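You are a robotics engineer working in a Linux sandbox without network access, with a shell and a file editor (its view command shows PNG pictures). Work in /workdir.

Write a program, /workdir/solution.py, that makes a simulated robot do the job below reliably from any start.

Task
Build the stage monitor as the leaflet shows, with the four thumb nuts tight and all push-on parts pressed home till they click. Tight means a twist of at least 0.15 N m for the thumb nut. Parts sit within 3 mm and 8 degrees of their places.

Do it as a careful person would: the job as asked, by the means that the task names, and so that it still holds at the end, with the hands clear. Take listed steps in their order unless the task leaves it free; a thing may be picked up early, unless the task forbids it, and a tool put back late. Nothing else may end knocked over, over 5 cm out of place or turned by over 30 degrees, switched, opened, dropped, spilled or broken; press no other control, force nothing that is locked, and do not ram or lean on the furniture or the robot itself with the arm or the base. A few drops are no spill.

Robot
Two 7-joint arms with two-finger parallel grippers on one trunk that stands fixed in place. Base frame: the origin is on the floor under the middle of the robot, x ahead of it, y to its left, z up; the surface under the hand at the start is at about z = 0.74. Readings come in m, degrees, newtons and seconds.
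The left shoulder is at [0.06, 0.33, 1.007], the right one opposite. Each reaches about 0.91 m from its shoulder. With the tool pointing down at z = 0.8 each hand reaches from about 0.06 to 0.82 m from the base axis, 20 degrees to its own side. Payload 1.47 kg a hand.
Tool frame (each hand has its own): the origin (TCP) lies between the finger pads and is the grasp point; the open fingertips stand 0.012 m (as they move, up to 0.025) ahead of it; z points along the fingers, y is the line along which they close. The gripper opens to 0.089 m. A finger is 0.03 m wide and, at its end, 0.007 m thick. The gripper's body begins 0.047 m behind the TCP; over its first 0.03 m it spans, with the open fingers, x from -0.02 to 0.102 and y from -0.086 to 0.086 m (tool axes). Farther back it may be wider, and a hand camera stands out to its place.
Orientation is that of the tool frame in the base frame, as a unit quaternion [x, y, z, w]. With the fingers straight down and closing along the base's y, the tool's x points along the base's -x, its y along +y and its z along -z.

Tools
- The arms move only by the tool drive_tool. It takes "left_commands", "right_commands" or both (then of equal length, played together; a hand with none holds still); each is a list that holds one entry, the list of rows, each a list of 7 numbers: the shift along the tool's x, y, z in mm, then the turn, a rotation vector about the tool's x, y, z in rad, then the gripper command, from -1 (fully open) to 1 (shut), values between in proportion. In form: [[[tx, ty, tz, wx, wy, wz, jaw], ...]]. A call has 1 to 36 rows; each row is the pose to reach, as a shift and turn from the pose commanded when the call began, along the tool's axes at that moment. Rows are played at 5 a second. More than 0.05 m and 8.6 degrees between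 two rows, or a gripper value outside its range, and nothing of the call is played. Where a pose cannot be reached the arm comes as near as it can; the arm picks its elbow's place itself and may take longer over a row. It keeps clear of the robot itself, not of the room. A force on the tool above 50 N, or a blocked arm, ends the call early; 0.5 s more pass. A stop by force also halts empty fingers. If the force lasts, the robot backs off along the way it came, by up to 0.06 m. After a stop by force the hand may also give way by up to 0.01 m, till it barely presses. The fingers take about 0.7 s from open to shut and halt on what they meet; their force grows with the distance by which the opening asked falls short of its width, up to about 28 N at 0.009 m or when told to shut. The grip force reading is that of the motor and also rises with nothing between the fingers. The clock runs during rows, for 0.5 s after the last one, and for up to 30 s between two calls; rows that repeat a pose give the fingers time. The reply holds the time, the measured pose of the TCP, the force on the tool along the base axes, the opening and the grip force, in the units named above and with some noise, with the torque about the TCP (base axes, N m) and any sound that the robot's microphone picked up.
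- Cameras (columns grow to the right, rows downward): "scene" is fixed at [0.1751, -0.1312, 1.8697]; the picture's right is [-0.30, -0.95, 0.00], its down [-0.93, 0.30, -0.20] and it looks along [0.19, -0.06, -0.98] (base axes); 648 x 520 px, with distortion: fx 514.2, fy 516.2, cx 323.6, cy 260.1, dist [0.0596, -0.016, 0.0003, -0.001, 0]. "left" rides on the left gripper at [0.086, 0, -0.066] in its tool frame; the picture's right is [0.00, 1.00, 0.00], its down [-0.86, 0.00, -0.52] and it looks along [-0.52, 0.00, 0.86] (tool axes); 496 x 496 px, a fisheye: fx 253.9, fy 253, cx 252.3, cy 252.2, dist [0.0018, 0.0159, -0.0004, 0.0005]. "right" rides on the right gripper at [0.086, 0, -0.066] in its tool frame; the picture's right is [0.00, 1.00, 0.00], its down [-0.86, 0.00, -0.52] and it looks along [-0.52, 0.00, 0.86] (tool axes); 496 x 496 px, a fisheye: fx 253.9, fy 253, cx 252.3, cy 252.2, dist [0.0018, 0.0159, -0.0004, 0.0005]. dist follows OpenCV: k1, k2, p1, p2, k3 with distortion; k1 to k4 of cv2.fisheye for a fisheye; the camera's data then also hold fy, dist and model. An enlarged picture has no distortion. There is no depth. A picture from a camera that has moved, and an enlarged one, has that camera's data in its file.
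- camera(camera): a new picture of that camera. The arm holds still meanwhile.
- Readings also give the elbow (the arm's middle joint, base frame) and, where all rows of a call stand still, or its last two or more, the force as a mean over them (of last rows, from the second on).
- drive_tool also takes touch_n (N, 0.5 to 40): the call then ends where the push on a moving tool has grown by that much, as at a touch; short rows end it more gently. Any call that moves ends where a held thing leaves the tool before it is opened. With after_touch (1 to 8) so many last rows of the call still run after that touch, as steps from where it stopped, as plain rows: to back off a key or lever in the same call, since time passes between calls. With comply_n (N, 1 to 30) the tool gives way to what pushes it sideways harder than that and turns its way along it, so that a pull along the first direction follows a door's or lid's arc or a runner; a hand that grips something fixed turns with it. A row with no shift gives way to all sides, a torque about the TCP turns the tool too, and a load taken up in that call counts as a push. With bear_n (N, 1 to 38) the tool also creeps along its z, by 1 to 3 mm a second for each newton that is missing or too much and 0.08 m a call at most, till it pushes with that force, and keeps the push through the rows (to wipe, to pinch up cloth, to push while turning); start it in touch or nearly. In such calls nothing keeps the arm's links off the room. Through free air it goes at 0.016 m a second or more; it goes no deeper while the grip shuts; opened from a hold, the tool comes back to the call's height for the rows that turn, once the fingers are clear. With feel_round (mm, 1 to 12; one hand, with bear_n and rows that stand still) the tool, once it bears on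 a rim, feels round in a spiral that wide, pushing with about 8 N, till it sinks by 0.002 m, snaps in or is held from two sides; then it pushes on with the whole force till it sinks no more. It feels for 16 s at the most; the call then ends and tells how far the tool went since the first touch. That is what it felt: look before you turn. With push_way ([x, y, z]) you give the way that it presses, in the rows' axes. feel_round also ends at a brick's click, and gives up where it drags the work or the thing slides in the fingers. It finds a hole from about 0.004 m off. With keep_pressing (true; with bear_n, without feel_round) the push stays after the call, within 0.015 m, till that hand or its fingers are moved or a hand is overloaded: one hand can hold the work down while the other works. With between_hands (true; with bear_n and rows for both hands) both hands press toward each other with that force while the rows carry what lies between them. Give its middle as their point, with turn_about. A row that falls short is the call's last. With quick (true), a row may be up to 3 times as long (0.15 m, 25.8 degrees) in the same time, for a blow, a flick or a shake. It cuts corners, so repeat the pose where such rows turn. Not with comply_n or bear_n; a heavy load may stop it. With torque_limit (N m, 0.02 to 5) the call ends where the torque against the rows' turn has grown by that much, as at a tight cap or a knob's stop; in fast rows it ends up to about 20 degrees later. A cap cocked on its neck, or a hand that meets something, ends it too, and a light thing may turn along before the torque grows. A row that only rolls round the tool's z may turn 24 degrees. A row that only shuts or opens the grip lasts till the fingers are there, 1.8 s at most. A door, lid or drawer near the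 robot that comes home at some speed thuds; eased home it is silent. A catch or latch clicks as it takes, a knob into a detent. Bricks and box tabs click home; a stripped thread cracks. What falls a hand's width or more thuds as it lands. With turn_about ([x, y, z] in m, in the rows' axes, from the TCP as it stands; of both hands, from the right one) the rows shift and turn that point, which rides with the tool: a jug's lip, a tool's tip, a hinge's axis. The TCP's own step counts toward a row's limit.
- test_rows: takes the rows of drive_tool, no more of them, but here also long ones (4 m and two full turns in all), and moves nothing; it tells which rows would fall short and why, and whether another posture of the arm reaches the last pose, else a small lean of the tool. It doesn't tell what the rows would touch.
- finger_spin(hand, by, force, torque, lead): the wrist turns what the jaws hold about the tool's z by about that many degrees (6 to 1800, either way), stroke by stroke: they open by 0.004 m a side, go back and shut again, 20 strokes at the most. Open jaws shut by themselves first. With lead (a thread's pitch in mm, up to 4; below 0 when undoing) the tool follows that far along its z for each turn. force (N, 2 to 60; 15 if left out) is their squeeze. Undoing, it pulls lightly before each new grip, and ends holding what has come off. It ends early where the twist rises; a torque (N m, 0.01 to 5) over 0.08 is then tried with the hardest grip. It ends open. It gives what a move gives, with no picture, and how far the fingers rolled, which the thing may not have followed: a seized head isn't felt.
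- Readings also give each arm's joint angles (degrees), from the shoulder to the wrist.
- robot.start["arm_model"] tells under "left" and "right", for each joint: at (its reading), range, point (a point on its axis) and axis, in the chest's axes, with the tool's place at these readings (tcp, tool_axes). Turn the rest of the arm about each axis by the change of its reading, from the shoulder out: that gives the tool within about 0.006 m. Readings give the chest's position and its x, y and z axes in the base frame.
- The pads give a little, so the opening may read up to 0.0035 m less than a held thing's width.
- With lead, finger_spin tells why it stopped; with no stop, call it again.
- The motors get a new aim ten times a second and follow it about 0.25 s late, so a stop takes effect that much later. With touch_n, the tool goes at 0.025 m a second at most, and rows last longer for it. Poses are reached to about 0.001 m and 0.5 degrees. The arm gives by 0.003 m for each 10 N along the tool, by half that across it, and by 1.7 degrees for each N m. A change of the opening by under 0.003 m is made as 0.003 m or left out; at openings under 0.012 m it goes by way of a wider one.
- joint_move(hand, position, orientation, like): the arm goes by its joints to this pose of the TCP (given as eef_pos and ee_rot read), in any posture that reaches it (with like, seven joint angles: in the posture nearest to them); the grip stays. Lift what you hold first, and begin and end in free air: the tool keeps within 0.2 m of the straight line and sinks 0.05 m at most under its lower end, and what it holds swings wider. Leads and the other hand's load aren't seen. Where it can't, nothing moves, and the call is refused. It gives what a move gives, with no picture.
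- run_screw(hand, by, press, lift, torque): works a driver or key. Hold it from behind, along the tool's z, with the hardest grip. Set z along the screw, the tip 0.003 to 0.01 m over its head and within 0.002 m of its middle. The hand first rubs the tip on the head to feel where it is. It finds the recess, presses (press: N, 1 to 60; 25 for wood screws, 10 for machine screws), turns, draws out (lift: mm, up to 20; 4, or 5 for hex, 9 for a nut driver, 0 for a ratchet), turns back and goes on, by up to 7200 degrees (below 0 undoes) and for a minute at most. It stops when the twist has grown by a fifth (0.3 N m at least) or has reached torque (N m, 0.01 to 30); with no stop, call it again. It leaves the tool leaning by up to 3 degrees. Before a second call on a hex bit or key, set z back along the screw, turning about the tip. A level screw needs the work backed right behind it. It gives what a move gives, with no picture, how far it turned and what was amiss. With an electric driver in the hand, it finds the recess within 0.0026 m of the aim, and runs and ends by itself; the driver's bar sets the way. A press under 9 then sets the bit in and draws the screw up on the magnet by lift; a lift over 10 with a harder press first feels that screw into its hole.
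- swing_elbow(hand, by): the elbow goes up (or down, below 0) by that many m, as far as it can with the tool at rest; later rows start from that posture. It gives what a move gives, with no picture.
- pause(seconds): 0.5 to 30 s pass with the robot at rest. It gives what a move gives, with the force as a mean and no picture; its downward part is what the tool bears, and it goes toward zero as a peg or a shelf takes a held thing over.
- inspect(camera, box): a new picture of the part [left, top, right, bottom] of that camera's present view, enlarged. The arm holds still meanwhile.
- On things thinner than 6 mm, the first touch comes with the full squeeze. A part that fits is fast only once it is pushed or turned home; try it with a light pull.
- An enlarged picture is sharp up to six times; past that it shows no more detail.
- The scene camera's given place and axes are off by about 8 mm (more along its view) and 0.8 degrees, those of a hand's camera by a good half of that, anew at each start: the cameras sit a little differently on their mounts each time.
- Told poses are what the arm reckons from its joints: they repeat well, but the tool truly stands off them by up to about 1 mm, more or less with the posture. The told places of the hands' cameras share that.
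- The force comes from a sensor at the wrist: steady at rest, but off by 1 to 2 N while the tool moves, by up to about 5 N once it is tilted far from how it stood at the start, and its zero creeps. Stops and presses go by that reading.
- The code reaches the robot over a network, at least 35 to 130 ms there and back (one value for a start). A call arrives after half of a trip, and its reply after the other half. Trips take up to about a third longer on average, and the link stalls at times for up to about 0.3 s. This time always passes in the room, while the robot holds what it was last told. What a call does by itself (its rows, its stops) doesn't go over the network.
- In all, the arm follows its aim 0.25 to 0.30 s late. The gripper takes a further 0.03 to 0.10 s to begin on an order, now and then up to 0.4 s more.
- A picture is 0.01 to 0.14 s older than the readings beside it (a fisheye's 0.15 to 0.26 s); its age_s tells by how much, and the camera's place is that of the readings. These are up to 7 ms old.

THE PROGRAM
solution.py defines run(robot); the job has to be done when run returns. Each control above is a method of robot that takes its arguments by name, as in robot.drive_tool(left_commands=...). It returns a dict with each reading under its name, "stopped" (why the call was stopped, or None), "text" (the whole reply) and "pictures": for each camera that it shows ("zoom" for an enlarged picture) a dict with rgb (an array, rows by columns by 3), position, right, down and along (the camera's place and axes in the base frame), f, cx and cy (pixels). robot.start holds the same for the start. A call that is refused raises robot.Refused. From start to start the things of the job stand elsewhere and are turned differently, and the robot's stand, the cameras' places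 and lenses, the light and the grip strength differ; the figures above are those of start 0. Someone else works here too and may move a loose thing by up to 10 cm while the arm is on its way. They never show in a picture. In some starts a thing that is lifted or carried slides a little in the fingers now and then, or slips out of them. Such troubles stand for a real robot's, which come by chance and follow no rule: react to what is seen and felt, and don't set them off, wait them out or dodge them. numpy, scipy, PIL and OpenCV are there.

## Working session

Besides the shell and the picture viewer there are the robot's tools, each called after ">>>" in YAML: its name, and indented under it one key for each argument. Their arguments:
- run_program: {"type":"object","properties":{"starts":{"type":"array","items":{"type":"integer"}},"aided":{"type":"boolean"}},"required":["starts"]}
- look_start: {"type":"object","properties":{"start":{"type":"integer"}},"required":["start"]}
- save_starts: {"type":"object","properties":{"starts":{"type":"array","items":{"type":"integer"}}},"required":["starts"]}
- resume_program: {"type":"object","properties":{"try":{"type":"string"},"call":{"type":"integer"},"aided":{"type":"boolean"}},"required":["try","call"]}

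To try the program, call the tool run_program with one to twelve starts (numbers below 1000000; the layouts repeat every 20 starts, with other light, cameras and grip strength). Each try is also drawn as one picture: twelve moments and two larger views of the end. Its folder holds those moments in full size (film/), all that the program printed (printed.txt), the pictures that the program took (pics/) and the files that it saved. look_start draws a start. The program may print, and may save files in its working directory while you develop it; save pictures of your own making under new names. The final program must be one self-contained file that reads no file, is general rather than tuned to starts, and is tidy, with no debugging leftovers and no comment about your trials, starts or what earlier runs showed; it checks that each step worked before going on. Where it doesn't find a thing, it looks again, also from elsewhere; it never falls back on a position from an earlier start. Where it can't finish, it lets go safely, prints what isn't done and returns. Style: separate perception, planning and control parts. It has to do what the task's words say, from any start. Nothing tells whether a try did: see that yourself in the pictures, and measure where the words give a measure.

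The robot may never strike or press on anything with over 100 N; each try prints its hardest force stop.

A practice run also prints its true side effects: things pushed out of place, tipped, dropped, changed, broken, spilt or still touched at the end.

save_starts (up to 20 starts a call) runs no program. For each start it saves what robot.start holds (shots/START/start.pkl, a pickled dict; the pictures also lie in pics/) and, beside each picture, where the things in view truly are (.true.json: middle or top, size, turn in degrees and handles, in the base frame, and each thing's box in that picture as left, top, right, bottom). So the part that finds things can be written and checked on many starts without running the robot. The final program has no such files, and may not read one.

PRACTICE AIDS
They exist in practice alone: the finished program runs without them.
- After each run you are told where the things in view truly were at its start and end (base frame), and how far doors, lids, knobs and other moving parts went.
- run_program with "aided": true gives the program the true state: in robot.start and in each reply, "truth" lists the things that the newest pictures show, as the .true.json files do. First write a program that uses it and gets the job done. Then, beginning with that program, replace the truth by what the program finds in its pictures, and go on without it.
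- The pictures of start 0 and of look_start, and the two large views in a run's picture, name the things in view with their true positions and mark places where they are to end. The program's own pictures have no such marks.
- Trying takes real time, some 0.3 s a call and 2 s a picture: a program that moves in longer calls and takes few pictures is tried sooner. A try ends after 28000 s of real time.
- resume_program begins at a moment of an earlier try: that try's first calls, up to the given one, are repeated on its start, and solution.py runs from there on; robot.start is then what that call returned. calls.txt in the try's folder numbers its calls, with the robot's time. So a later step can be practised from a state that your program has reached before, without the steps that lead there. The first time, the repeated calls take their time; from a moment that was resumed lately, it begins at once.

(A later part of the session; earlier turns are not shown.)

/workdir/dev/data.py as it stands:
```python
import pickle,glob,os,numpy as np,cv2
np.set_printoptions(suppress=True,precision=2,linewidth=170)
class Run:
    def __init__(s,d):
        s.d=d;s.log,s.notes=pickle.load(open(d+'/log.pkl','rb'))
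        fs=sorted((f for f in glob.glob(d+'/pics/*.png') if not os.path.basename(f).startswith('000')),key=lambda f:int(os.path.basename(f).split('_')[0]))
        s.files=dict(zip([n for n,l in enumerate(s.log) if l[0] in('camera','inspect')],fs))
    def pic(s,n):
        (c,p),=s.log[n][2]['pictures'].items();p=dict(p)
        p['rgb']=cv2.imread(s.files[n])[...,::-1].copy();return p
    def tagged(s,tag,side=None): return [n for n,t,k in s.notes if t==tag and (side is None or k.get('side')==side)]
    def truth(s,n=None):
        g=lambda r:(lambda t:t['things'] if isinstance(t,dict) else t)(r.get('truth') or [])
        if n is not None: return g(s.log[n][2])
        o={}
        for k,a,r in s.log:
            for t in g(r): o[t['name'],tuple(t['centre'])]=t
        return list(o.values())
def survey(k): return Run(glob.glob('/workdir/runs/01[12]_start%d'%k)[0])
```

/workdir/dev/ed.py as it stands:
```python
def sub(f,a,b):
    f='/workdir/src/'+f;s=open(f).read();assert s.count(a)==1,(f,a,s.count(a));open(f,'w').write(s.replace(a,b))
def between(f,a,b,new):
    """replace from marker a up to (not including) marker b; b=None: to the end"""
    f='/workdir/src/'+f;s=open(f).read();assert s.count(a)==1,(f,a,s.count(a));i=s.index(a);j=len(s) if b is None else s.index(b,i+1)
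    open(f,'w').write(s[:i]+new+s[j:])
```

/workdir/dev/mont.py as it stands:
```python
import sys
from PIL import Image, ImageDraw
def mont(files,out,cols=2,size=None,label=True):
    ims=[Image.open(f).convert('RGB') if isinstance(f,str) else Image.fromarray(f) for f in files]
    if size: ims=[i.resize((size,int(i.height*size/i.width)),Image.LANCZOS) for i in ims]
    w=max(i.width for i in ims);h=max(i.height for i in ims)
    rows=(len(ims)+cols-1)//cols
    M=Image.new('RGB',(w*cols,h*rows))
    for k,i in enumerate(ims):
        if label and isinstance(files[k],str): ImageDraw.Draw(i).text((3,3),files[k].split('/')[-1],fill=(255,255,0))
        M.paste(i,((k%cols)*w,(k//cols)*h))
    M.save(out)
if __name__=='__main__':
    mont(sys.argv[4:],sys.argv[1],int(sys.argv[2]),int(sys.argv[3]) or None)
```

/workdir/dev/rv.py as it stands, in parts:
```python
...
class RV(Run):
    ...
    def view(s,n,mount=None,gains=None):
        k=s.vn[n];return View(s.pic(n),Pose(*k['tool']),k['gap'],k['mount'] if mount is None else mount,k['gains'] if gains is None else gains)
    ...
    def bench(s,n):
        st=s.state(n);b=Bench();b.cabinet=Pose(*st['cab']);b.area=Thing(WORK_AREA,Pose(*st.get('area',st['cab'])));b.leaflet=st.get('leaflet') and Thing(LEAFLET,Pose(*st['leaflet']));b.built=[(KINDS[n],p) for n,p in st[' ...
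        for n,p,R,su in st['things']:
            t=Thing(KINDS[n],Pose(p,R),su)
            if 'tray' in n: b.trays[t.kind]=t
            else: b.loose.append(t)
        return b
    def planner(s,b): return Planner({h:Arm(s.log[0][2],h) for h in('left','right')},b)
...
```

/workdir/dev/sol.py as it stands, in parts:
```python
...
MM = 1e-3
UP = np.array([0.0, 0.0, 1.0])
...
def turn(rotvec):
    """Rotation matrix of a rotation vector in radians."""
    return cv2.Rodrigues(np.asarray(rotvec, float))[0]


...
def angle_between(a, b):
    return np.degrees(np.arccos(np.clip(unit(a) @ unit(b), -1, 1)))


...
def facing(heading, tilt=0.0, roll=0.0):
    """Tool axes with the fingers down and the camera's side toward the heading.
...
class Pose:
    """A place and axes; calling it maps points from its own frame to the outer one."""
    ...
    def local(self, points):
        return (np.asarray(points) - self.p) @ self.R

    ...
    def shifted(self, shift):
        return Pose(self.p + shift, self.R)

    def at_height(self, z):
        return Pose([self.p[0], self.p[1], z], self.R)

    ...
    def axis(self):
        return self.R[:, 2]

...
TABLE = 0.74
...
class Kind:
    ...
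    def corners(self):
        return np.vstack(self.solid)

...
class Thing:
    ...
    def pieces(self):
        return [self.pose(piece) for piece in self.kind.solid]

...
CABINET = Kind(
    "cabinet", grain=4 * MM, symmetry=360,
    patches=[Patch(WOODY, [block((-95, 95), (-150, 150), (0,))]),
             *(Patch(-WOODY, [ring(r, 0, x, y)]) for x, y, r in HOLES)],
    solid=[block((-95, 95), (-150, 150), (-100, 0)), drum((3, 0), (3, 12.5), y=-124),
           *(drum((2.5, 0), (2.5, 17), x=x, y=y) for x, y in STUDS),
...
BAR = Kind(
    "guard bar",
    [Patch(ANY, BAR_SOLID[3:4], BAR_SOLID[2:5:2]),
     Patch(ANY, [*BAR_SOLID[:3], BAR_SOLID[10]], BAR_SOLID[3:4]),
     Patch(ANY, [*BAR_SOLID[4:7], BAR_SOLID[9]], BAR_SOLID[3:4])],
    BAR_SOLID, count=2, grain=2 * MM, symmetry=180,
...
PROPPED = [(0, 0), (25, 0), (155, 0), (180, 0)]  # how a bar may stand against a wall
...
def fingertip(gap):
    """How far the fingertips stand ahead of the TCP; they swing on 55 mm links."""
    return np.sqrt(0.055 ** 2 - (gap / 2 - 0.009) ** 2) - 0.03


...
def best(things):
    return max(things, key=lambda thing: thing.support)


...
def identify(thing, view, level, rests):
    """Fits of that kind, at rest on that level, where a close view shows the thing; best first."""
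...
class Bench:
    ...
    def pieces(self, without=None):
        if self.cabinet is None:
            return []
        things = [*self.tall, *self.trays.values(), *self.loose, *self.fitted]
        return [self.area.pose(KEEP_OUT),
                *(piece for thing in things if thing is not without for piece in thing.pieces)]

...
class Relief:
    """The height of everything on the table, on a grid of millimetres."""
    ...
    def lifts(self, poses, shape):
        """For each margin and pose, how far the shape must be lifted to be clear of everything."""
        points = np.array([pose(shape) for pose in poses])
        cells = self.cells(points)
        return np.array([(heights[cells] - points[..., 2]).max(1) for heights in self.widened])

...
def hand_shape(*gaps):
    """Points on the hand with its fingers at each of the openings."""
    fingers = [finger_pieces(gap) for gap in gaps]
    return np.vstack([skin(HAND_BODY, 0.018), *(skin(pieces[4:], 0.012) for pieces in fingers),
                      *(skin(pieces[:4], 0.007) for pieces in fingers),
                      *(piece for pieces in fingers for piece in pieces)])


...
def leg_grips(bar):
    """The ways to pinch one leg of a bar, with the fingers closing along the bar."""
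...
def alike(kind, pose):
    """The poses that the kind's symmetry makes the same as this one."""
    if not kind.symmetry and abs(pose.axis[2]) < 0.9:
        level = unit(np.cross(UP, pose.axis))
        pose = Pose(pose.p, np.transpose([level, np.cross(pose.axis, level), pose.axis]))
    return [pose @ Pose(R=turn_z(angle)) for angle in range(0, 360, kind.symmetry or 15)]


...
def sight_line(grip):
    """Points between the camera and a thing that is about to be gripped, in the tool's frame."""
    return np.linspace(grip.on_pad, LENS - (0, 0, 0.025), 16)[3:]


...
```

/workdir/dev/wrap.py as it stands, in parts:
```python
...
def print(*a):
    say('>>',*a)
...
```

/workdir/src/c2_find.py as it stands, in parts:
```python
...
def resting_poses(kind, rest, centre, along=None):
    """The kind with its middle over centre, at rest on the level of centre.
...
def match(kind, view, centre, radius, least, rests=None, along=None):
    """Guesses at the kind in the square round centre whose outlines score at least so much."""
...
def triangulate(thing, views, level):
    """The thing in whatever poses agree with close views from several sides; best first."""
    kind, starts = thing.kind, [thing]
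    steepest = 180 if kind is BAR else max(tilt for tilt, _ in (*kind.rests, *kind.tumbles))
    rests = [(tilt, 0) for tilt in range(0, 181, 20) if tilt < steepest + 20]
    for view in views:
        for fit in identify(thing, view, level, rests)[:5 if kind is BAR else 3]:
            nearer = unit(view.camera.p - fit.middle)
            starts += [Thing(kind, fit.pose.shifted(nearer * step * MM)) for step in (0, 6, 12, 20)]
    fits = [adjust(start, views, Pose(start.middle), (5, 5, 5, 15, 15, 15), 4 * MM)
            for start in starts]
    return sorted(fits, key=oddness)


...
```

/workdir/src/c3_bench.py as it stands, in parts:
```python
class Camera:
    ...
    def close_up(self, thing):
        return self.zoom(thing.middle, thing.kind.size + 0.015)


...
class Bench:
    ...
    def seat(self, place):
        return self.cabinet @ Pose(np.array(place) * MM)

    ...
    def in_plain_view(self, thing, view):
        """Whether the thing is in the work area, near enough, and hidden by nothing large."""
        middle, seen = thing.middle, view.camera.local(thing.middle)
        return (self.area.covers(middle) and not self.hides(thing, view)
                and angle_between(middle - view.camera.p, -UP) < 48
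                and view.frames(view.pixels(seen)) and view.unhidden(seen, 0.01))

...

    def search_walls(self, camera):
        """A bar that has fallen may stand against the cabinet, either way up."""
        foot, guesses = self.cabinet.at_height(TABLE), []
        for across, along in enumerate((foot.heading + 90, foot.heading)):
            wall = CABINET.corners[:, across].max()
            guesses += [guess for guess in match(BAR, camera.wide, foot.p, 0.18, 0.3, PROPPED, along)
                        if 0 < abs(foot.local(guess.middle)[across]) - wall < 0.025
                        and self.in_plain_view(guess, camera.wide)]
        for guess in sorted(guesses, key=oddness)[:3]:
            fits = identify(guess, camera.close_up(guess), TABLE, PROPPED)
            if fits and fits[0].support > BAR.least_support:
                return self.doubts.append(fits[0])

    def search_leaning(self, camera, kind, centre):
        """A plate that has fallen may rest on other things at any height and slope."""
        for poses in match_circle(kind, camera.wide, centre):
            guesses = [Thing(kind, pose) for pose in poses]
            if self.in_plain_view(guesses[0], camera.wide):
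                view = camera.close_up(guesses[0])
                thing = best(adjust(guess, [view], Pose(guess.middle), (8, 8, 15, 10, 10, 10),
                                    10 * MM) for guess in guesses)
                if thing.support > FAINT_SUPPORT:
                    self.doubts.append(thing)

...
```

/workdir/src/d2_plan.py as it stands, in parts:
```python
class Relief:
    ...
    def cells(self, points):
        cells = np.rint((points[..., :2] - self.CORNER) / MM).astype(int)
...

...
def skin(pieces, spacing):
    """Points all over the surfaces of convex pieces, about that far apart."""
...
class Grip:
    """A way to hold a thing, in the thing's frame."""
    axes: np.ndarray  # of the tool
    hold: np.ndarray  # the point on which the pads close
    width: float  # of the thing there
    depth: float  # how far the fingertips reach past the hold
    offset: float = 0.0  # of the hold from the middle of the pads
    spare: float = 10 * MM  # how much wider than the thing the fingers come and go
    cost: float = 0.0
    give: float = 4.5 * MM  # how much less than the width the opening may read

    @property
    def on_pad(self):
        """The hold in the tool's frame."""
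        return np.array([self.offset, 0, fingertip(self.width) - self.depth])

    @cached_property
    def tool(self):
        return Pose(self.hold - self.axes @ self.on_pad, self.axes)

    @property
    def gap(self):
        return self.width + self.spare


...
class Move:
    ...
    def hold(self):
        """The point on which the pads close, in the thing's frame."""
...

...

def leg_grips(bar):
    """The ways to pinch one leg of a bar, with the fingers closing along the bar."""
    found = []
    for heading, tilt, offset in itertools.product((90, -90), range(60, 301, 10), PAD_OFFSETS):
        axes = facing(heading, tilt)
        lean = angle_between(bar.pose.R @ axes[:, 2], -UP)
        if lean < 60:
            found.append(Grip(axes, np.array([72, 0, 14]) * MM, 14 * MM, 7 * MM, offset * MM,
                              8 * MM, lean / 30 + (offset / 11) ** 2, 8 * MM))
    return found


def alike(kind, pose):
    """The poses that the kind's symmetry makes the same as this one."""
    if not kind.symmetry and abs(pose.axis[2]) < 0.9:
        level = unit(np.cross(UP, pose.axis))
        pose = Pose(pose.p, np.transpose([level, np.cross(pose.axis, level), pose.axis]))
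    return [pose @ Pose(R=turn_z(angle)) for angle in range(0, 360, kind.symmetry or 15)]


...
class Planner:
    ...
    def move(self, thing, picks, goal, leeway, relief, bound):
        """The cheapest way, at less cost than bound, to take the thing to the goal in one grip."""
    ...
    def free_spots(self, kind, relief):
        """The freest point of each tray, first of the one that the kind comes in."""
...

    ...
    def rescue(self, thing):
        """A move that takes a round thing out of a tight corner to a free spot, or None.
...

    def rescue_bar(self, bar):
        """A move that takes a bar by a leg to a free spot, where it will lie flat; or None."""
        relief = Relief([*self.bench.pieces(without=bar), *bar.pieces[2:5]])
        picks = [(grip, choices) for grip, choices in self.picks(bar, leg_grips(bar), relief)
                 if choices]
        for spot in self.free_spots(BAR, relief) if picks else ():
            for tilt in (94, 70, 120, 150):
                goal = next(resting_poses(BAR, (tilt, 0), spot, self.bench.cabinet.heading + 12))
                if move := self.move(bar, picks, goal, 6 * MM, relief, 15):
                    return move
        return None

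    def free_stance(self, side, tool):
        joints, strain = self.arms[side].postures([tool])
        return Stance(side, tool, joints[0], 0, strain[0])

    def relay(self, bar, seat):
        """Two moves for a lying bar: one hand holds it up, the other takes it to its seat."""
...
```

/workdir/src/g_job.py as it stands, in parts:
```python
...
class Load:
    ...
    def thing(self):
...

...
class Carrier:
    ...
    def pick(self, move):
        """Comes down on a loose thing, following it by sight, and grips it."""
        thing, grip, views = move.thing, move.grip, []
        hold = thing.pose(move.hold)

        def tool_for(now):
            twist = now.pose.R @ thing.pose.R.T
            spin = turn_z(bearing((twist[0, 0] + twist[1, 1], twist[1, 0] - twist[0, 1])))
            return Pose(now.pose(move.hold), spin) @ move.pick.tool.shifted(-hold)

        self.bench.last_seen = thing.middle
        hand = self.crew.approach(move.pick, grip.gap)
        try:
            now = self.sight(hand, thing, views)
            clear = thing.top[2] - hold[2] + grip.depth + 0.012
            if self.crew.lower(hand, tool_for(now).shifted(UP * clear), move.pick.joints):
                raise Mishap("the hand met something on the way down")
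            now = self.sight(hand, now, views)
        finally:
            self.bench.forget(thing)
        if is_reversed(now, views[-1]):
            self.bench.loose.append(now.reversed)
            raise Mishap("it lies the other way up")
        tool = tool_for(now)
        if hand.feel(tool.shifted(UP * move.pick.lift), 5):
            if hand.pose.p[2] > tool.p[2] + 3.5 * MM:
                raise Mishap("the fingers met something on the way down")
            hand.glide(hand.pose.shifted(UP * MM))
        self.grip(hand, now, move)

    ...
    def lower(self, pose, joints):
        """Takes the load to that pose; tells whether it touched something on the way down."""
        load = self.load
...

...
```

```bash
cd /workdir; cat > /tmp/f.py <<'E'
from rv import *
import time
r=RV('025_start155');b=r.bench(500)
d=lambda g:(np.round(b.cabinet.local(g.middle)*1e3).astype(int).tolist(),round(g.tilt),round(float(g.support),2))
k=[k for n,t,k in r.notes if t=='study' and 544 in k['views']][0]
doubt=Thing(BAR,Pose(*k['a']));print(d(doubt),doubt.pose.heading,b.cabinet.heading)
R=b.cabinet.R@turn([np.pi,0,0]);true=Thing(BAR,Pose(b.cabinet((.0026,.1582,-.054)),R));print(d(true))
for t in (doubt,true):
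  for n in (544,548):
    print(n,[d(g) for g in identify(t,r.view(n),TABLE,[(a,0) for a in range(0,181,20)])][:14])
bar=true;b.loose.append(bar);p=r.planner(b)
relief=Relief([*b.pieces(without=bar),*bar.pieces[2:5]])
for g in leg_grips(bar):
    if g.offset in(0,-.008,.008):
        tools=[q@g.tool for q in alike(BAR,bar.pose)]
        print(np.round(tools[0].axis,2),'cam',np.round(tools[0].R[:,0],2),g.offset,np.round(relief.lifts(tools,hand_shape(g.width,g.gap))[:2]*1e3).tolist(),np.round(relief.lifts(tools,sight_line(g))[0]*1e3))
E
dev/py /tmp/f.py
```

```text
([7, 146, -89], 69, 1.0) 177.6195662287698 0.21852329967068804
([3, 158, -77], 180, 1.0)
544 [([9, 164, -78], 20, 0.37), ([-1, 164, -78], 20, 0.35), ([-7, 163, -78], 19, 0.34), ([4, 154, -77], 0, 0.29), ([-6, 154, -77], 0, 0.27), ([-10, 170, -81], 40, 0.28), ([30, 172, -81], 42, 0.28), ([23, 169, -81], 141, 0.33), ([3, 158, -78], 161, 0.34), ([3, 152, -77], 180, 0.33), ([-11, 153, -77], 180, 0.33), ([21, 167, -77], 0, 0.21), ([-10, 159, -78], 158, 0.29), ([-10, 165, -81], 139, 0.26)]
548 [([5, 155, -78], 20, 0.54), ([6, 157, -77], 0, 0.5), ([-2, 161, -77], 0, 0.48), ([-8, 156, -78], 21, 0.47), ([7, 147, -81], 41, 0.46), ([28, 126, -78], 19, 0.41), ([17, 143, -77], 0, 0.37), ([3, 156, -77], 180, 0.47), ([8, 134, -78], 160, 0.44), ([-16, 134, -78], 160, 0.44), ([-6, 149, -81], 41, 0.37), ([22, 134, -78], 160, 0.43), ([9, 167, -81], 40, 0.36), ([-16, 139, -81], 141, 0.34)]
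544 [([3, 158, -77], 180, 0.71), ([19, 158, -77], 180, 0.56), ([-7, 163, -78], 19, 0.34), ([17, 174, -81], 40, 0.35), ([14, 159, -78], 17, 0.33), ([-8, 183, -77], 0, 0.3), ([-11, 171, -81], 39, 0.29), ([3, 180, -77], 0, 0.26), ([-9, 175, -78], 21, 0.26), ([25, 183, -77], 0, 0.24), ([9, 179, -78], 164, 0.33), ([-8, 181, -78], 160, 0.33), ([20, 178, -78], 161, 0.31), ([2, 165, -81], 138, 0.3)]
548 [([3, 158, -77], 180, 0.9), ([3, 155, -78], 166, 0.67), ([5, 155, -78], 20, 0.53), ([6, 157, -77], 0, 0.49), ([-8, 155, -78], 19, 0.47), ([6, 149, -78], 21, 0.44), ([-6, 148, -81], 41, 0.45), ([-17, 154, -77], 180, 0.51), ([-13, 161, -77], 0, 0.38), ([-22, 134, -78], 160, 0.46), ([18, 134, -78], 160, 0.45), ([-3, 144, -81], 140, 0.4), ([16, 149, -77], 180, 0.4), ([17, 139, -81], 141, 0.36)]
[ 0.   -0.77 -0.64] cam [-0.    0.64 -0.77] 0.0 [[70.0, 108.0], [72.0, 108.0]] [19. 67.]
[ 0.   -0.77 -0.64] cam [-0.    0.64 -0.77] 0.008 [[69.0, 102.0], [73.0, 102.0]] [15. 66.]
[ 0.   -0.77 -0.64] cam [-0.    0.64 -0.77] -0.008 [[67.0, 114.0], [73.0, 114.0]] [23. 70.]
[ 0.   -0.64 -0.77] cam [-0.    0.77 -0.64] 0.0 [[71.0, 84.0], [73.0, 85.0]] [ 3. 62.]
[ 0.   -0.64 -0.77] cam [-0.    0.77 -0.64] 0.008 [[71.0, 77.0], [71.0, 79.0]] [-2. 61.]
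[ 0.   -0.64 -0.77] cam [-0.    0.77 -0.64] -0.008 [[69.0, 90.0], [73.0, 90.0]] [ 7. 63.]
[ 0.   -0.5  -0.87] cam [-0.    0.87 -0.5 ] 0.0 [[72.0, 82.0], [73.0, 82.0]] [-16.  58.]
[ 0.   -0.5  -0.87] cam [-0.    0.87 -0.5 ] 0.008 [[72.0, 68.0], [72.0, 73.0]] [-19.  57.]
[ 0.   -0.5  -0.87] cam [-0.    0.87 -0.5 ] -0.008 [[71.0, 90.0], [71.0, 90.0]] [-10.  59.]
[ 0.   -0.34 -0.94] cam [-0.    0.94 -0.34] 0.0 [[72.0, 80.0], [74.0, 80.0]] [-35.  53.]
[ 0.   -0.34 -0.94] cam [-0.    0.94 -0.34] 0.008 [[75.0, 67.0], [75.0, 72.0]] [-35.  53.]
[ 0.   -0.34 -0.94] cam [-0.    0.94 -0.34] -0.008 [[72.0, 91.0], [72.0, 91.0]] [-30.  54.]
[ 0.   -0.17 -0.98] cam [-0.    0.98 -0.17] 0.0 [[74.0, 77.0], [74.0, 77.0]] [-38.  50.]
[ 0.   -0.17 -0.98] cam [-0.    0.98 -0.17] 0.008 [[79.0, 66.0], [79.0, 76.0]] [-39.  49.]
[ 0.   -0.17 -0.98] cam [-0.    0.98 -0.17] -0.008 [[74.0, 87.0], [74.0, 87.0]] [-38.  50.]
[ 0. -0. -1.] cam [-0.  1. -0.] 0.0 [[75.0, 75.0], [75.0, 75.0]] [-49.  46.]
[ 0. -0. -1.] cam [-0.  1. -0.] 0.008 [[83.0, 75.0], [83.0, 75.0]] [-49.  46.]
[ 0. -0. -1.] cam [-0.  1. -0.] -0.008 [[75.0, 83.0], [75.0, 83.0]] [-42.  46.]
[-0.    0.17 -0.98] cam [-0.    0.98  0.17] 0.0 [[77.0, 73.0], [77.0, 73.0]] [-57.  44.]
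[-0.    0.17 -0.98] cam [-0.    0.98  0.17] 0.008 [[87.0, 74.0], [87.0, 74.0]] [-56.  44.]
[-0.    0.17 -0.98] cam [-0.    0.98  0.17] -0.008 [[71.0, 80.0], [76.0, 80.0]] [-53.  43.]
[-0.    0.34 -0.94] cam [-0.    0.94  0.34] 0.0 [[80.0, 71.0], [80.0, 74.0]] [-58.  42.]
[-0.    0.34 -0.94] cam [-0.    0.94  0.34] 0.008 [[86.0, 72.0], [91.0, 73.0]] [-58.  42.]
[-0.    0.34 -0.94] cam [-0.    0.94  0.34] -0.008 [[67.0, 76.0], [72.0, 77.0]] [-59.  41.]
[-0.    0.5  -0.87] cam [-0.    0.87  0.5 ] 0.0 [[82.0, 70.0], [82.0, 73.0]] [-60.  13.]
[-0.    0.5  -0.87] cam [-0.    0.87  0.5 ] 0.008 [[86.0, 71.0], [90.0, 72.0]] [-59. -12.]
[-0.    0.5  -0.87] cam [-0.    0.87  0.5 ] -0.008 [[68.0, 73.0], [73.0, 74.0]] [-60.  30.]
[-0.    0.64 -0.77] cam [-0.    0.77  0.64] 0.0 [[83.0, 71.0], [83.0, 71.0]] [-60. -47.]
[-0.    0.64 -0.77] cam [-0.    0.77  0.64] 0.008 [[89.0, 71.0], [89.0, 73.0]] [-21. -59.]
[-0.    0.64 -0.77] cam [-0.    0.77  0.64] -0.008 [[70.0, 71.0], [73.0, 71.0]] [-61. -48.]
[-0.    0.77 -0.64] cam [-0.    0.64  0.77] 0.0 [[81.0, 70.0], [81.0, 72.0]] [ 32. -59.]
[-0.    0.77 -0.64] cam [-0.    0.64  0.77] 0.008 [[90.0, 70.0], [90.0, 72.0]] [ 42. -58.]
[-0.    0.77 -0.64] cam [-0.    0.64  0.77] -0.008 [[71.0, 69.0], [71.0, 72.0]] [ 21. -61.]
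[-0.    0.87 -0.5 ] cam [-0.    0.5   0.87] 0.0 [[82.0, 69.0], [82.0, 71.0]] [ 42. -58.]
[-0.    0.87 -0.5 ] cam [-0.    0.5   0.87] 0.008 [[92.0, 69.0], [92.0, 71.0]] [ 44. -56.]
[-0.    0.87 -0.5 ] cam [-0.    0.5   0.87] -0.008 [[74.0, 68.0], [74.0, 72.0]] [ 41. -59.]
[-0.    0.77 -0.64] cam [ 0.   -0.64 -0.77] 0.0 [[108.0, 70.0], [108.0, 72.0]] [ 67. -15.]
[-0.    0.77 -0.64] cam [ 0.   -0.64 -0.77] 0.008 [[102.0, 69.0], [102.0, 69.0]] [ 74. -17.]
[-0.    0.77 -0.64] cam [ 0.   -0.64 -0.77] -0.008 [[114.0, 67.0], [114.0, 73.0]] [ 70. -12.]
[-0.    0.64 -0.77] cam [ 0.   -0.77 -0.64] 0.0 [[84.0, 71.0], [84.0, 71.0]] [ 71. -24.]
[-0.    0.64 -0.77] cam [ 0.   -0.77 -0.64] 0.008 [[77.0, 71.0], [77.0, 71.0]] [ 70. -26.]
[-0.    0.64 -0.77] cam [ 0.   -0.77 -0.64] -0.008 [[89.0, 69.0], [90.0, 73.0]] [ 63. -22.]
[-0.    0.5  -0.87] cam [ 0.   -0.87 -0.5 ] 0.0 [[82.0, 70.0], [82.0, 73.0]] [ 66. -34.]
[-0.    0.5  -0.87] cam [ 0.   -0.87 -0.5 ] 0.008 [[68.0, 72.0], [73.0, 74.0]] [ 65. -35.]
[-0.    0.5  -0.87] cam [ 0.   -0.87 -0.5 ] -0.008 [[86.0, 71.0], [90.0, 71.0]] [ 67. -32.]
[-0.    0.34 -0.94] cam [ 0.   -0.94 -0.34] 0.0 [[80.0, 72.0], [80.0, 74.0]] [ 62. -39.]
[-0.    0.34 -0.94] cam [ 0.   -0.94 -0.34] 0.008 [[67.0, 75.0], [72.0, 77.0]] [ 61. -45.]
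[-0.    0.34 -0.94] cam [ 0.   -0.94 -0.34] -0.008 [[86.0, 72.0], [91.0, 72.0]] [ 62. -39.]
[-0.    0.17 -0.98] cam [ 0.   -0.98 -0.17] 0.0 [[77.0, 74.0], [77.0, 74.0]] [ 58. -51.]
[-0.    0.17 -0.98] cam [ 0.   -0.98 -0.17] 0.008 [[71.0, 79.0], [76.0, 79.0]] [ 51. -51.]
[-0.    0.17 -0.98] cam [ 0.   -0.98 -0.17] -0.008 [[87.0, 74.0], [87.0, 74.0]] [ 58. -50.]
[ 0.  0. -1.] cam [ 0. -1.  0.] 0.0 [[75.0, 75.0], [75.0, 75.0]] [ 47. -54.]
[ 0.  0. -1.] cam [ 0. -1.  0.] 0.008 [[75.0, 83.0], [75.0, 83.0]] [ 47. -54.]
[ 0.  0. -1.] cam [ 0. -1.  0.] -0.008 [[83.0, 75.0], [83.0, 75.0]] [ 47. -54.]
[ 0.   -0.17 -0.98] cam [ 0.   -0.98  0.17] 0.0 [[73.0, 77.0], [74.0, 77.0]] [ 44. -57.]
[ 0.   -0.17 -0.98] cam [ 0.   -0.98  0.17] 0.008 [[74.0, 87.0], [74.0, 87.0]] [ 44. -56.]
[ 0.   -0.17 -0.98] cam [ 0.   -0.98  0.17] -0.008 [[80.0, 66.0], [80.0, 76.0]] [ 43. -57.]
[ 0.   -0.34 -0.94] cam [ 0.   -0.94  0.34] 0.0 [[71.0, 80.0], [74.0, 80.0]] [ 42. -58.]
[ 0.   -0.34 -0.94] cam [ 0.   -0.94  0.34] 0.008 [[72.0, 91.0], [73.0, 91.0]] [ 42. -58.]
[ 0.   -0.34 -0.94] cam [ 0.   -0.94  0.34] -0.008 [[76.0, 67.0], [76.0, 72.0]] [ 41. -59.]
[ 0.   -0.5  -0.87] cam [ 0.   -0.87  0.5 ] 0.0 [[72.0, 82.0], [73.0, 82.0]] [ 22. -60.]
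[ 0.   -0.5  -0.87] cam [ 0.   -0.87  0.5 ] 0.008 [[71.0, 90.0], [72.0, 90.0]] [ -3. -59.]
[ 0.   -0.5  -0.87] cam [ 0.   -0.87  0.5 ] -0.008 [[73.0, 68.0], [73.0, 73.0]] [ 30. -60.]
[ 0.   -0.64 -0.77] cam [ 0.   -0.77  0.64] 0.0 [[71.0, 83.0], [73.0, 83.0]] [-60. -47.]
[ 0.   -0.64 -0.77] cam [ 0.   -0.77  0.64] 0.008 [[71.0, 89.0], [73.0, 89.0]] [-59. -30.]
[ 0.   -0.64 -0.77] cam [ 0.   -0.77  0.64] -0.008 [[71.0, 70.0], [73.0, 70.0]] [-61. -48.]
[ 0.   -0.77 -0.64] cam [ 0.   -0.64  0.77] 0.0 [[70.0, 81.0], [72.0, 81.0]] [-59.  32.]
[ 0.   -0.77 -0.64] cam [ 0.   -0.64  0.77] 0.008 [[70.0, 90.0], [72.0, 92.0]] [-58.  33.]
[ 0.   -0.77 -0.64] cam [ 0.   -0.64  0.77] -0.008 [[69.0, 71.0], [73.0, 71.0]] [-61.  21.]
[ 0.   -0.87 -0.5 ] cam [ 0.   -0.5   0.87] 0.0 [[69.0, 82.0], [74.0, 82.0]] [-58.  42.]
[ 0.   -0.87 -0.5 ] cam [ 0.   -0.5   0.87] 0.008 [[71.0, 92.0], [71.0, 92.0]] [-56.  44.]
[ 0.   -0.87 -0.5 ] cam [ 0.   -0.5   0.87] -0.008 [[68.0, 74.0], [72.0, 75.0]] [-59.  41.]
```

```bash
cd /workdir; cat > /tmp/e.py <<'E'
from ed import *
sub('c2_find.py','[:5 if kind is BAR else 3]','[:8 if kind is BAR else 3]')
between('c3_bench.py','    def search_walls','    def search_leaning','''    def search_walls(self, camera):
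        """A bar that has fallen may stand against the cabinet, either way up."""
        foot, guesses = self.cabinet.at_height(TABLE), []
        for across, along in enumerate((foot.heading + 90, foot.heading)):
            for guess in match(BAR, camera.wide, foot.p, 0.18, 0.3, PROPPED, along):
                nearest = abs(foot.local(guess.pose(BAR.corners))[:, across]).min()
                if (abs(nearest - CABINET.corners[:, across].max()) < 5 * MM
                        and self.in_plain_view(guess, camera.wide)):
                    guesses.append(guess)
        fits = [fit for guess in sorted(guesses, key=lambda guess: -guess.support)[:3]
                for fit in identify(guess, camera.close_up(guess), TABLE, PROPPED)]
        if fits and best(fits).support > BAR.least_support:
            self.doubts.append(best(fits))

''')
sub('d2_plan.py','''    give: float = 4.5 * MM  # how much less than the width the opening may read
''','''    give: float = 4.5 * MM  # how much less than the width the opening may read
    head_on: bool = False  # the fingers come along their length, not straight down
''')
between('d2_plan.py','def leg_grips','def alike','''def leg_grips(bar):
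    """The ways to pinch one leg of a bar, closing along the bar, that keep clear of its bow."""
    found = []
    for heading, tilt, along, offset, depth in itertools.product(
            (90, -90), range(40, 321, 8), (12, 20, 27), (0, 6, -6, 10, -10, 12, -12), (7, 4.5, 2.5)):
        axes = facing(heading, tilt)
        lean = angle_between(bar.pose.R @ axes[:, 2], -UP)
        grip = Grip(axes, np.array([72, 0, along]) * MM, 14 * MM, depth * MM, offset * MM, 8 * MM,
                    lean / 30 + (offset / 9) ** 2 + (7 - depth) / 3, 8 * MM, head_on=True)
        x, _, z = (grip.tool.local(np.array(BAR.hold) * MM) - UP * fingertip(grip.width)) / MM
        if lean < 50 and np.hypot(max(abs(x) - 15, 0), max(z, 0)) > 7:
            found.append(grip)
    return found


''')
between('d2_plan.py','    def rescue_bar','    def free_stance','''    def rescue_bar(self, bar):
        """A move that takes a bar by a leg and lays it on a free spot as flat as it can, or None."""
        relief = Relief(self.bench.pieces(without=bar))
        picks = self.picks(bar, leg_grips(bar), relief)
        picks = [*itertools.islice(((grip, choices) for grip, choices in picks if choices), 20)]
        for spot, tilt in itertools.product(self.free_spots(BAR, relief),
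                                            (94, 70, 120, 45, 145, 20, 170)):
            for goal in [*resting_poses(BAR, (tilt, 0), spot, self.bench.cabinet.heading)][::4]:
                if move := self.move(bar, picks, goal, 0.012, relief, 15):
                    return move
        return None

''')
sub('g_job.py','''            clear = thing.top[2] - hold[2] + grip.depth + 0.012
            if self.crew.lower(hand, tool_for(now).shifted(UP * clear), move.pick.joints):
''','''            way = move.pick.tool.axis / move.pick.tool.axis[2] if grip.head_on else UP
            clear = thing.top[2] - hold[2] + grip.depth + 0.012
            if self.crew.lower(hand, tool_for(now).shifted(way * clear), move.pick.joints):
''')
E
dev/py /tmp/e.py; dev/build.sh dev/probe.py; cat > /tmp/f.py <<'E'
from rv import *
import time
r=RV('025_start155');b0=r.bench(500)
d=lambda g:(np.round(b0.cabinet.local(g.middle)*1e3).astype(int).tolist(),round(g.tilt),round(float(g.support),2))
def propped(tilt,sgn,x=0):
    R=b0.cabinet.R@turn([sgn*np.radians(tilt),0,0]);c=BAR.corners@R.T
    loc=(c@b0.cabinet.R)
    return Thing(BAR,Pose(b0.cabinet((x,.151-loc[:,1].min(),-.1-loc[:,2].min())),R))
for tilt,sgn in((180,1),(170,-1),(155,-1),(135,-1),(3,1),(12,1),(25,1),(40,1),(60,1),(110,1),(70,-1)):
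    b=r.bench(500);bar=propped(tilt,sgn);b.loose.append(bar);p=r.planner(b)
    top=b.cabinet.local(bar.pose((0,0,.041)))*1e3
    t=time.process_time();rl=p.relay(bar,b.seat(BAR.seats[0]));m=p.rescue(bar)
    print(tilt,sgn,'bow',np.round(top[1:]),'relay',bool(rl),'%.1fs'%(time.process_time()-t),m and (m.pick.side,'c%.1f g%.1f p%.1f'%(m.cost,m.grip.cost,m.pick.cost),m.grip.hold[2],m.grip.offset,m.grip.depth,np.round(m.pick.tool.axis,2),round(m.pick.tool.heading),np.round(m.put.tool.axis,2),round(m.put.tool.heading),'lift%.1f'%(m.put.lift*1e3),d(Thing(BAR,m.aim))))
E
dev/py /tmp/f.py
```

```text
180 1 bow [158. -95.] relay False 1.0s ('left', 'c9.3 g2.2 p3.0', np.float64(0.012), -0.012, 0.007, array([ 0.  , -0.21, -0.98]), 90, array([-0.  , -0.96, -0.28]), -90, 'lift9.0', ([39, 342, -89], 94, 1.0))
170 -1 bow [163. -95.] relay False 0.8s ('left', 'c5.7 g2.1 p1.0', np.float64(0.02), -0.012, 0.007, array([ 0.  , -0.17, -0.98]), 90, array([-0.  , -0.91, -0.41]), -90, 'lift0.0', ([39, 342, -89], 94, 1.0))
155 -1 bow [170. -95.] relay False 0.8s ('left', 'c4.0 g1.6 p1.3', np.float64(0.02), -0.01, 0.007, array([ 0.  , -0.19, -0.98]), 90, array([-0.  , -0.77, -0.64]), -90, 'lift2.6', ([39, 342, -89], 94, 1.0))
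135 -1 bow [181. -95.] relay False 0.8s ('left', 'c2.7 g1.5 p0.3', np.float64(0.02), -0.006, 0.0045000000000000005, array([ 0.  , -0.12, -0.99]), 90, array([-0.  , -0.56, -0.83]), -90, 'lift3.1', ([39, 342, -89], 94, 1.0))
3 1 bow [157. -59.] relay False 0.5s ('left', 'c6.9 g4.7 p1.0', np.float64(0.02), -0.012, 0.0025, array([ 0. , -0.6, -0.8]), 90, array([-0.  ,  0.81, -0.59]), 90, 'lift1.2', ([39, 342, -89], 94, 1.0))
12 1 bow [156. -59.] relay False 0.4s None
25 1 bow [156. -62.] relay False 0.5s ('left', 'c6.1 g4.0 p0.6', np.float64(0.027), -0.012, 0.0025, array([ 0.  , -0.39, -0.92]), 90, array([-0.  ,  0.72, -0.69]), 90, 'lift5.7', ([39, 342, -89], 94, 1.0))
40 1 bow [156. -67.] relay False 0.5s ('left', 'c5.5 g2.0 p1.8', np.float64(0.027), -0.012, 0.007, array([ 0.  , -0.14, -0.99]), 90, array([-0.  ,  0.72, -0.69]), 90, 'lift8.8', ([39, 342, -89], 94, 1.0))
60 1 bow [156. -78.] relay False 0.6s None
110 1 bow [156. -95.] relay False 0.8s ('left', 'c6.3 g3.9 p1.3', np.float64(0.012), 0.012, 0.0025, array([ 0.  , -0.31, -0.95]), 90, array([ 0.13, -0.54, -0.83]), 104, 'lift0.0', ([39, 342, -89], 94, 1.0))
70 -1 bow [190. -83.] relay False 0.6s None
```

```bash
cd /workdir; cat > /tmp/e.py <<'E'
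from ed import *
sub('d2_plan.py','''                if move := self.move(bar, picks, goal, 0.012, relief, 15):
                    return move
        return None

    def free_stance''','''                move = self.move(bar, picks, goal, 0.012, relief, 15)
                if move and angle_between(move.put.tool.axis, -UP) < 45:
                    return move
        return None

    def free_stance''')
E
dev/py /tmp/e.py; dev/build.sh dev/probe.py; cat > /tmp/f.py <<'E'
from rv import *
import time
for run,n in (('025_start155',500),('025_start158',540),('025_start150',480)):
  r=RV(run);b0=r.bench(n);print(run,len(b0.built))
  d=lambda g:(np.round(b0.cabinet.local(g.middle)*1e3).astype(int).tolist(),round(g.tilt))
  rel=Relief([p for t in b0.trays.values() for p in t.pieces]);sk=skin(BAR.solid,.002)
  def propped(tilt,x=0,off=0):
    R=b0.cabinet.R@turn([np.radians(tilt),0,0]);c=BAR.corners@R.T
    loc=(c@b0.cabinet.R);P=Pose(b0.cabinet((x,.151+off-loc[:,1].min(),-.1)),R);q=P(sk)
    return Thing(BAR,P.shifted(UP*(rel.heights[rel.cells(q)]-q[:,2]).max()))
  for tilt,off in [(t,0) for t in(180,195,215,240,265,290,5,15,25,40,60,80,95,110,125)]+[(95,.01),(110,.01),(270,.01),(290,.01)]:
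    b=r.bench(n);bar=propped(tilt,off=off);b.loose=[t for t in b.loose if t.kind is not BAR or b.cabinet.local(t.middle)[1]>.235]+[bar];p=r.planner(b)
    top=b.cabinet.local(bar.pose((0,0,.041)))*1e3
    t=time.process_time();rl=p.relay(bar,b.seat(BAR.seats[0]));m=p.rescue(bar)
    print(tilt,off,'bow',np.round(top[1:]),'relay',bool(rl),'%.1fs'%(time.process_time()-t),m and (m.pick.side,'c%.1f g%.1f p%.1f'%(m.cost,m.grip.cost,m.pick.cost),round(m.grip.hold[2]*1e3),m.grip.offset,round(m.grip.depth*1e3,1),np.round(m.pick.tool.axis[1],2).item(),round(m.pick.tool.heading),np.round(m.put.tool.axis[1],2).item(),round(m.put.tool.heading),'lift%.1f'%(m.put.lift*1e3),d(Thing(BAR,m.aim))))
E
dev/py /tmp/f.py
```

```text
025_start155 10
180 0 bow [158. -95.] relay False 1.9s ('left', 'c3.3 g2.2 p1.0', 12, -0.012, 7.0, -0.21, 90, 0.39, 88, 'lift0.0', ([39, 342, -75], 145))
195 0 bow [166. -95.] relay False 1.2s ('left', 'c3.6 g1.9 p1.0', 20, -0.012, 7.0, -0.09, 90, -0.64, -90, 'lift0.0', ([39, 342, -81], 120))
215 0 bow [176. -84.] relay False 0.7s ('left', 'c2.7 g1.5 p0.3', 20, -0.01, 7.0, -0.16, 90, -0.67, -90, 'lift2.9', ([39, 342, -89], 94))
240 0 bow [188. -83.] relay False 0.7s ('left', 'c4.5 g0.7 p3.0', 12, -0.006, 7.0, -0.14, 90, -0.31, -90, 'lift3.2', ([39, 342, -89], 94))
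265 0 bow [192. -83.] relay False 0.6s ('left', 'c3.6 g2.2 p1.0', 12, -0.006, 2.5, -0.12, 90, 0.1, -90, 'lift0.0', ([39, 342, -89], 94))
290 0 bow [190. -79.] relay False 0.5s None
5 0 bow [156. -59.] relay False 0.6s ('left', 'c6.0 g4.8 p1.0', 20, 0.012, 2.5, -0.57, -90, 0.5, -90, 'lift0.0', ([39, 342, -84], 70))
15 0 bow [156. -60.] relay False 0.4s None
25 0 bow [156. -62.] relay False 0.5s ('left', 'c4.8 g4.0 p0.6', 27, -0.012, 2.5, -0.39, 90, 0.37, 90, 'lift0.0', ([39, 342, -84], 70))
40 0 bow [156. -55.] relay False 0.5s ('left', 'c2.7 g1.2 p0.3', 20, -0.006, 7.0, -0.41, 90, 0.5, 90, 'lift11.9', ([39, 342, -89], 94))
60 0 bow [156. -66.] relay False 0.5s ('left', 'c2.8 g2.1 p0.0', 20, -0.006, 2.5, -0.07, 90, 0.5, 90, 'lift8.0', ([39, 342, -89], 94))
80 0 bow [156. -72.] relay False 0.5s ('left', 'c2.0 g1.3 p0.0', 20, -0.006, 4.5, -0.0, 90, 0.24, 90, 'lift7.8', ([39, 342, -89], 94))
95 0 bow [156. -82.] relay False 0.6s ('left', 'c6.3 g2.2 p3.7', 12, -0.006, 2.5, 0.12, 90, 0.1, 90, 'lift4.2', ([39, 342, -89], 94))
110 0 bow [156. -91.] relay False 0.6s ('left', 'c5.8 g2.1 p3.0', 12, -0.006, 4.5, -0.44, -90, -0.65, -76, 'lift3.1', ([39, 342, -89], 94))
125 0 bow [156. -95.] relay False 0.7s ('left', 'c2.7 g0.8 p0.3', 12, 0.006, 7.0, -0.19, 90, -0.65, 104, 'lift5.0', ([39, 342, -89], 94))
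95 0.01 bow [166. -77.] relay False 0.5s ('left', 'c1.4 g0.9 p0.0', 12, 0.0, 4.5, -0.02, 90, -0.03, 90, 'lift5.8', ([39, 342, -89], 94))
110 0.01 bow [166. -85.] relay False 0.5s ('left', 'c4.5 g1.0 p0.3', 12, 0.0, 4.5, 0.1, 90, -0.17, 104, 'lift0.8', ([39, 342, -89], 94))
270 0.01 bow [202. -77.] relay False 0.5s ('left', 'c1.4 g0.3 p0.3', 12, 0.0, 7.0, -0.17, 90, 0.24, -90, 'lift4.2', ([39, 342, -89], 94))
290 0.01 bow [200. -75.] relay False 0.6s ('left', 'c3.1 g2.1 p0.5', 20, 0.006, 2.5, -0.1, 90, 0.5, -90, 'lift1.0', ([39, 342, -89], 94))
025_start158 10
180 0 bow [158. -84.] relay False 1.4s ('left', 'c3.4 g1.9 p1.0', 12, -0.012, 7.0, -0.07, 91, -0.63, 90, 'lift2.6', ([31, 317, -75], 145))
195 0 bow [166. -83.] relay False 1.0s ('left', 'c6.9 g2.2 p3.7', 20, -0.01, 7.0, -0.48, 91, 0.67, 88, 'lift2.9', ([31, 317, -89], 94))
215 0 bow [176. -87.] relay False 0.8s ('left', 'c4.1 g1.5 p1.0', 20, -0.01, 7.0, -0.16, 91, -0.67, -90, 'lift10.9', ([31, 317, -89], 94))
240 0 bow [188. -76.] relay False 0.7s ('left', 'c3.0 g1.2 p0.3', 12, -0.01, 7.0, -0.0, 91, -0.44, -90, 'lift10.2', ([31, 317, -89], 94))
265 0 bow [192. -76.] relay False 0.7s ('left', 'c5.9 g1.5 p3.3', 12, -0.006, 4.5, -0.12, 91, 0.1, -90, 'lift8.4', ([31, 317, -89], 94))
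290 0 bow [190. -71.] relay False 0.6s None
5 0 bow [156. -47.] relay False 1.1s ('left', 'c7.2 g3.9 p3.0', 20, 0.01, 2.5, -0.57, -89, 0.5, -90, 'lift0.0', ([31, 317, -84], 70))
15 0 bow [156. -48.] relay False 0.7s ('left', 'c6.5 g2.9 p3.0', 20, 0.006, 4.5, -0.75, -89, 0.5, -90, 'lift2.7', ([31, 317, -89], 94))
25 0 bow [156. -51.] relay False 0.8s ('left', 'c5.5 g3.6 p1.6', 27, 0.01, 4.5, -0.73, -89, 0.36, -76, 'lift0.8', ([31, 317, -89], 94))
40 0 bow [156. -61.] relay False 1.1s ('left', 'c3.2 g2.7 p0.3', 20, -0.01, 2.5, -0.0, 91, 0.5, 90, 'lift0.0', ([31, 317, -84], 70))
60 0 bow [156. -73.] relay False 0.6s None
80 0 bow [156. -80.] relay False 0.7s None
95 0 bow [156. -84.] relay False 1.0s ('left', 'c9.5 g4.6 p3.7', 20, 0.012, 2.5, -0.66, 91, -0.28, 90, 'lift0.0', ([31, 317, -81], 120))
110 0 bow [156. -85.] relay False 0.6s ('left', 'c5.1 g1.5 p3.0', 12, -0.006, 4.5, 0.1, 91, -0.17, 90, 'lift1.8', ([31, 317, -89], 94))
125 0 bow [156. -85.] relay False 0.7s ('left', 'c1.2 g0.1 p0.0', 12, 0.0, 7.0, -0.05, 91, -0.54, 104, 'lift7.9', ([31, 317, -89], 94))
95 0.01 bow [166. -83.] relay False 0.7s None
110 0.01 bow [166. -83.] relay False 0.5s ('left', 'c1.5 g1.0 p0.3', 12, 0.0, 4.5, 0.1, 91, -0.17, 90, 'lift0.8', ([31, 317, -89], 94))
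270 0.01 bow [202. -76.] relay False 0.6s ('left', 'c3.3 g2.0 p0.3', 12, -0.006, 2.5, -0.03, 91, 0.1, -90, 'lift6.4', ([31, 317, -89], 94))
290 0.01 bow [200. -72.] relay False 0.7s ('left', 'c3.9 g2.9 p0.0', 27, 0.01, 2.5, -0.1, 91, 0.5, -90, 'lift7.5', ([31, 317, -89], 94))
025_start150 9
180 0 bow [158. -95.] relay False 1.6s ('left', 'c5.3 g1.9 p3.0', 12, -0.012, 7.0, -0.07, 89, -0.63, 90, 'lift2.6', ([44, 357, -75], 145))
195 0 bow [166. -95.] relay False 1.1s ('left', 'c5.7 g2.2 p3.0', 20, -0.01, 7.0, -0.48, 89, 0.67, 85, 'lift2.9', ([44, 357, -88], 94))
215 0 bow [176. -95.] relay False 0.8s ('left', 'c3.4 g1.5 p0.3', 20, -0.01, 7.0, -0.16, 89, -0.67, -90, 'lift10.9', ([44, 357, -88], 94))
240 0 bow [188. -95.] relay False 0.7s ('left', 'c5.2 g0.7 p3.0', 12, -0.006, 7.0, -0.14, 89, -0.31, -90, 'lift11.2', ([44, 357, -88], 94))
265 0 bow [192. -84.] relay False 0.6s ('left', 'c5.0 g0.7 p3.0', 12, -0.006, 7.0, -0.12, 89, 0.1, -90, 'lift10.9', ([44, 357, -88], 94))
290 0 bow [190. -83.] relay False 0.6s None
5 0 bow [156. -59.] relay False 0.8s ('left', 'c7.0 g3.8 p3.0', 20, 0.012, 4.5, -0.57, -91, 0.5, -90, 'lift0.0', ([44, 357, -84], 70))
15 0 bow [156. -60.] relay False 1.1s ('left', 'c3.8 g2.6 p1.0', 20, -0.012, 7.0, -0.42, 89, 0.5, 90, 'lift0.0', ([44, 357, -84], 70))
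25 0 bow [156. -62.] relay False 0.6s ('left', 'c4.6 g2.3 p1.5', 20, -0.006, 4.5, -0.51, 89, 0.6, 104, 'lift3.4', ([44, 357, -88], 94))
40 0 bow [156. -67.] relay False 0.6s ('left', 'c1.9 g1.0 p0.3', 20, -0.006, 7.0, -0.28, 89, 0.62, 90, 'lift5.4', ([44, 357, -88], 94))
60 0 bow [156. -78.] relay False 0.6s ('left', 'c2.7 g1.4 p1.0', 27, -0.01, 7.0, -0.07, 89, 0.5, 90, 'lift3.4', ([44, 357, -88], 94))
80 0 bow [156. -79.] relay False 0.5s ('left', 'c1.7 g1.3 p0.3', 20, -0.006, 4.5, -0.0, 89, 0.24, 90, 'lift0.8', ([44, 357, -88], 94))
95 0 bow [156. -89.] relay False 0.6s ('left', 'c3.9 g0.5 p3.0', 12, 0.006, 7.0, -0.02, 89, -0.03, 104, 'lift1.1', ([44, 357, -88], 94))
110 0 bow [156. -95.] relay False 0.5s ('left', 'c2.9 g0.5 p1.0', 12, 0.006, 7.0, -0.03, 89, 0.31, -95, 'lift11.2', ([44, 357, -88], 94))
125 0 bow [156. -95.] relay False 0.6s ('left', 'c0.8 g0.1 p0.3', 12, 0.0, 7.0, -0.05, 89, 0.14, -95, 'lift0.0', ([44, 357, -81], 120))
95 0.01 bow [166. -83.] relay False 0.6s ('left', 'c1.4 g1.1 p0.3', 12, 0.0, 4.5, 0.12, 89, 0.1, 104, 'lift0.0', ([44, 357, -88], 94))
110 0.01 bow [166. -91.] relay False 0.6s ('left', 'c2.2 g0.9 p0.0', 12, 0.0, 4.5, -0.03, 89, 0.31, -95, 'lift10.7', ([44, 357, -88], 94))
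270 0.01 bow [202. -83.] relay False 0.5s ('left', 'c2.4 g0.8 p0.3', 20, 0.006, 7.0, -0.17, 89, 0.24, -90, 'lift11.3', ([44, 357, -88], 94))
290 0.01 bow [200. -81.] relay False 0.5s ('left', 'c3.1 g1.5 p0.3', 20, 0.006, 4.5, -0.1, 89, 0.5, -90, 'lift10.7', ([44, 357, -88], 94))
```

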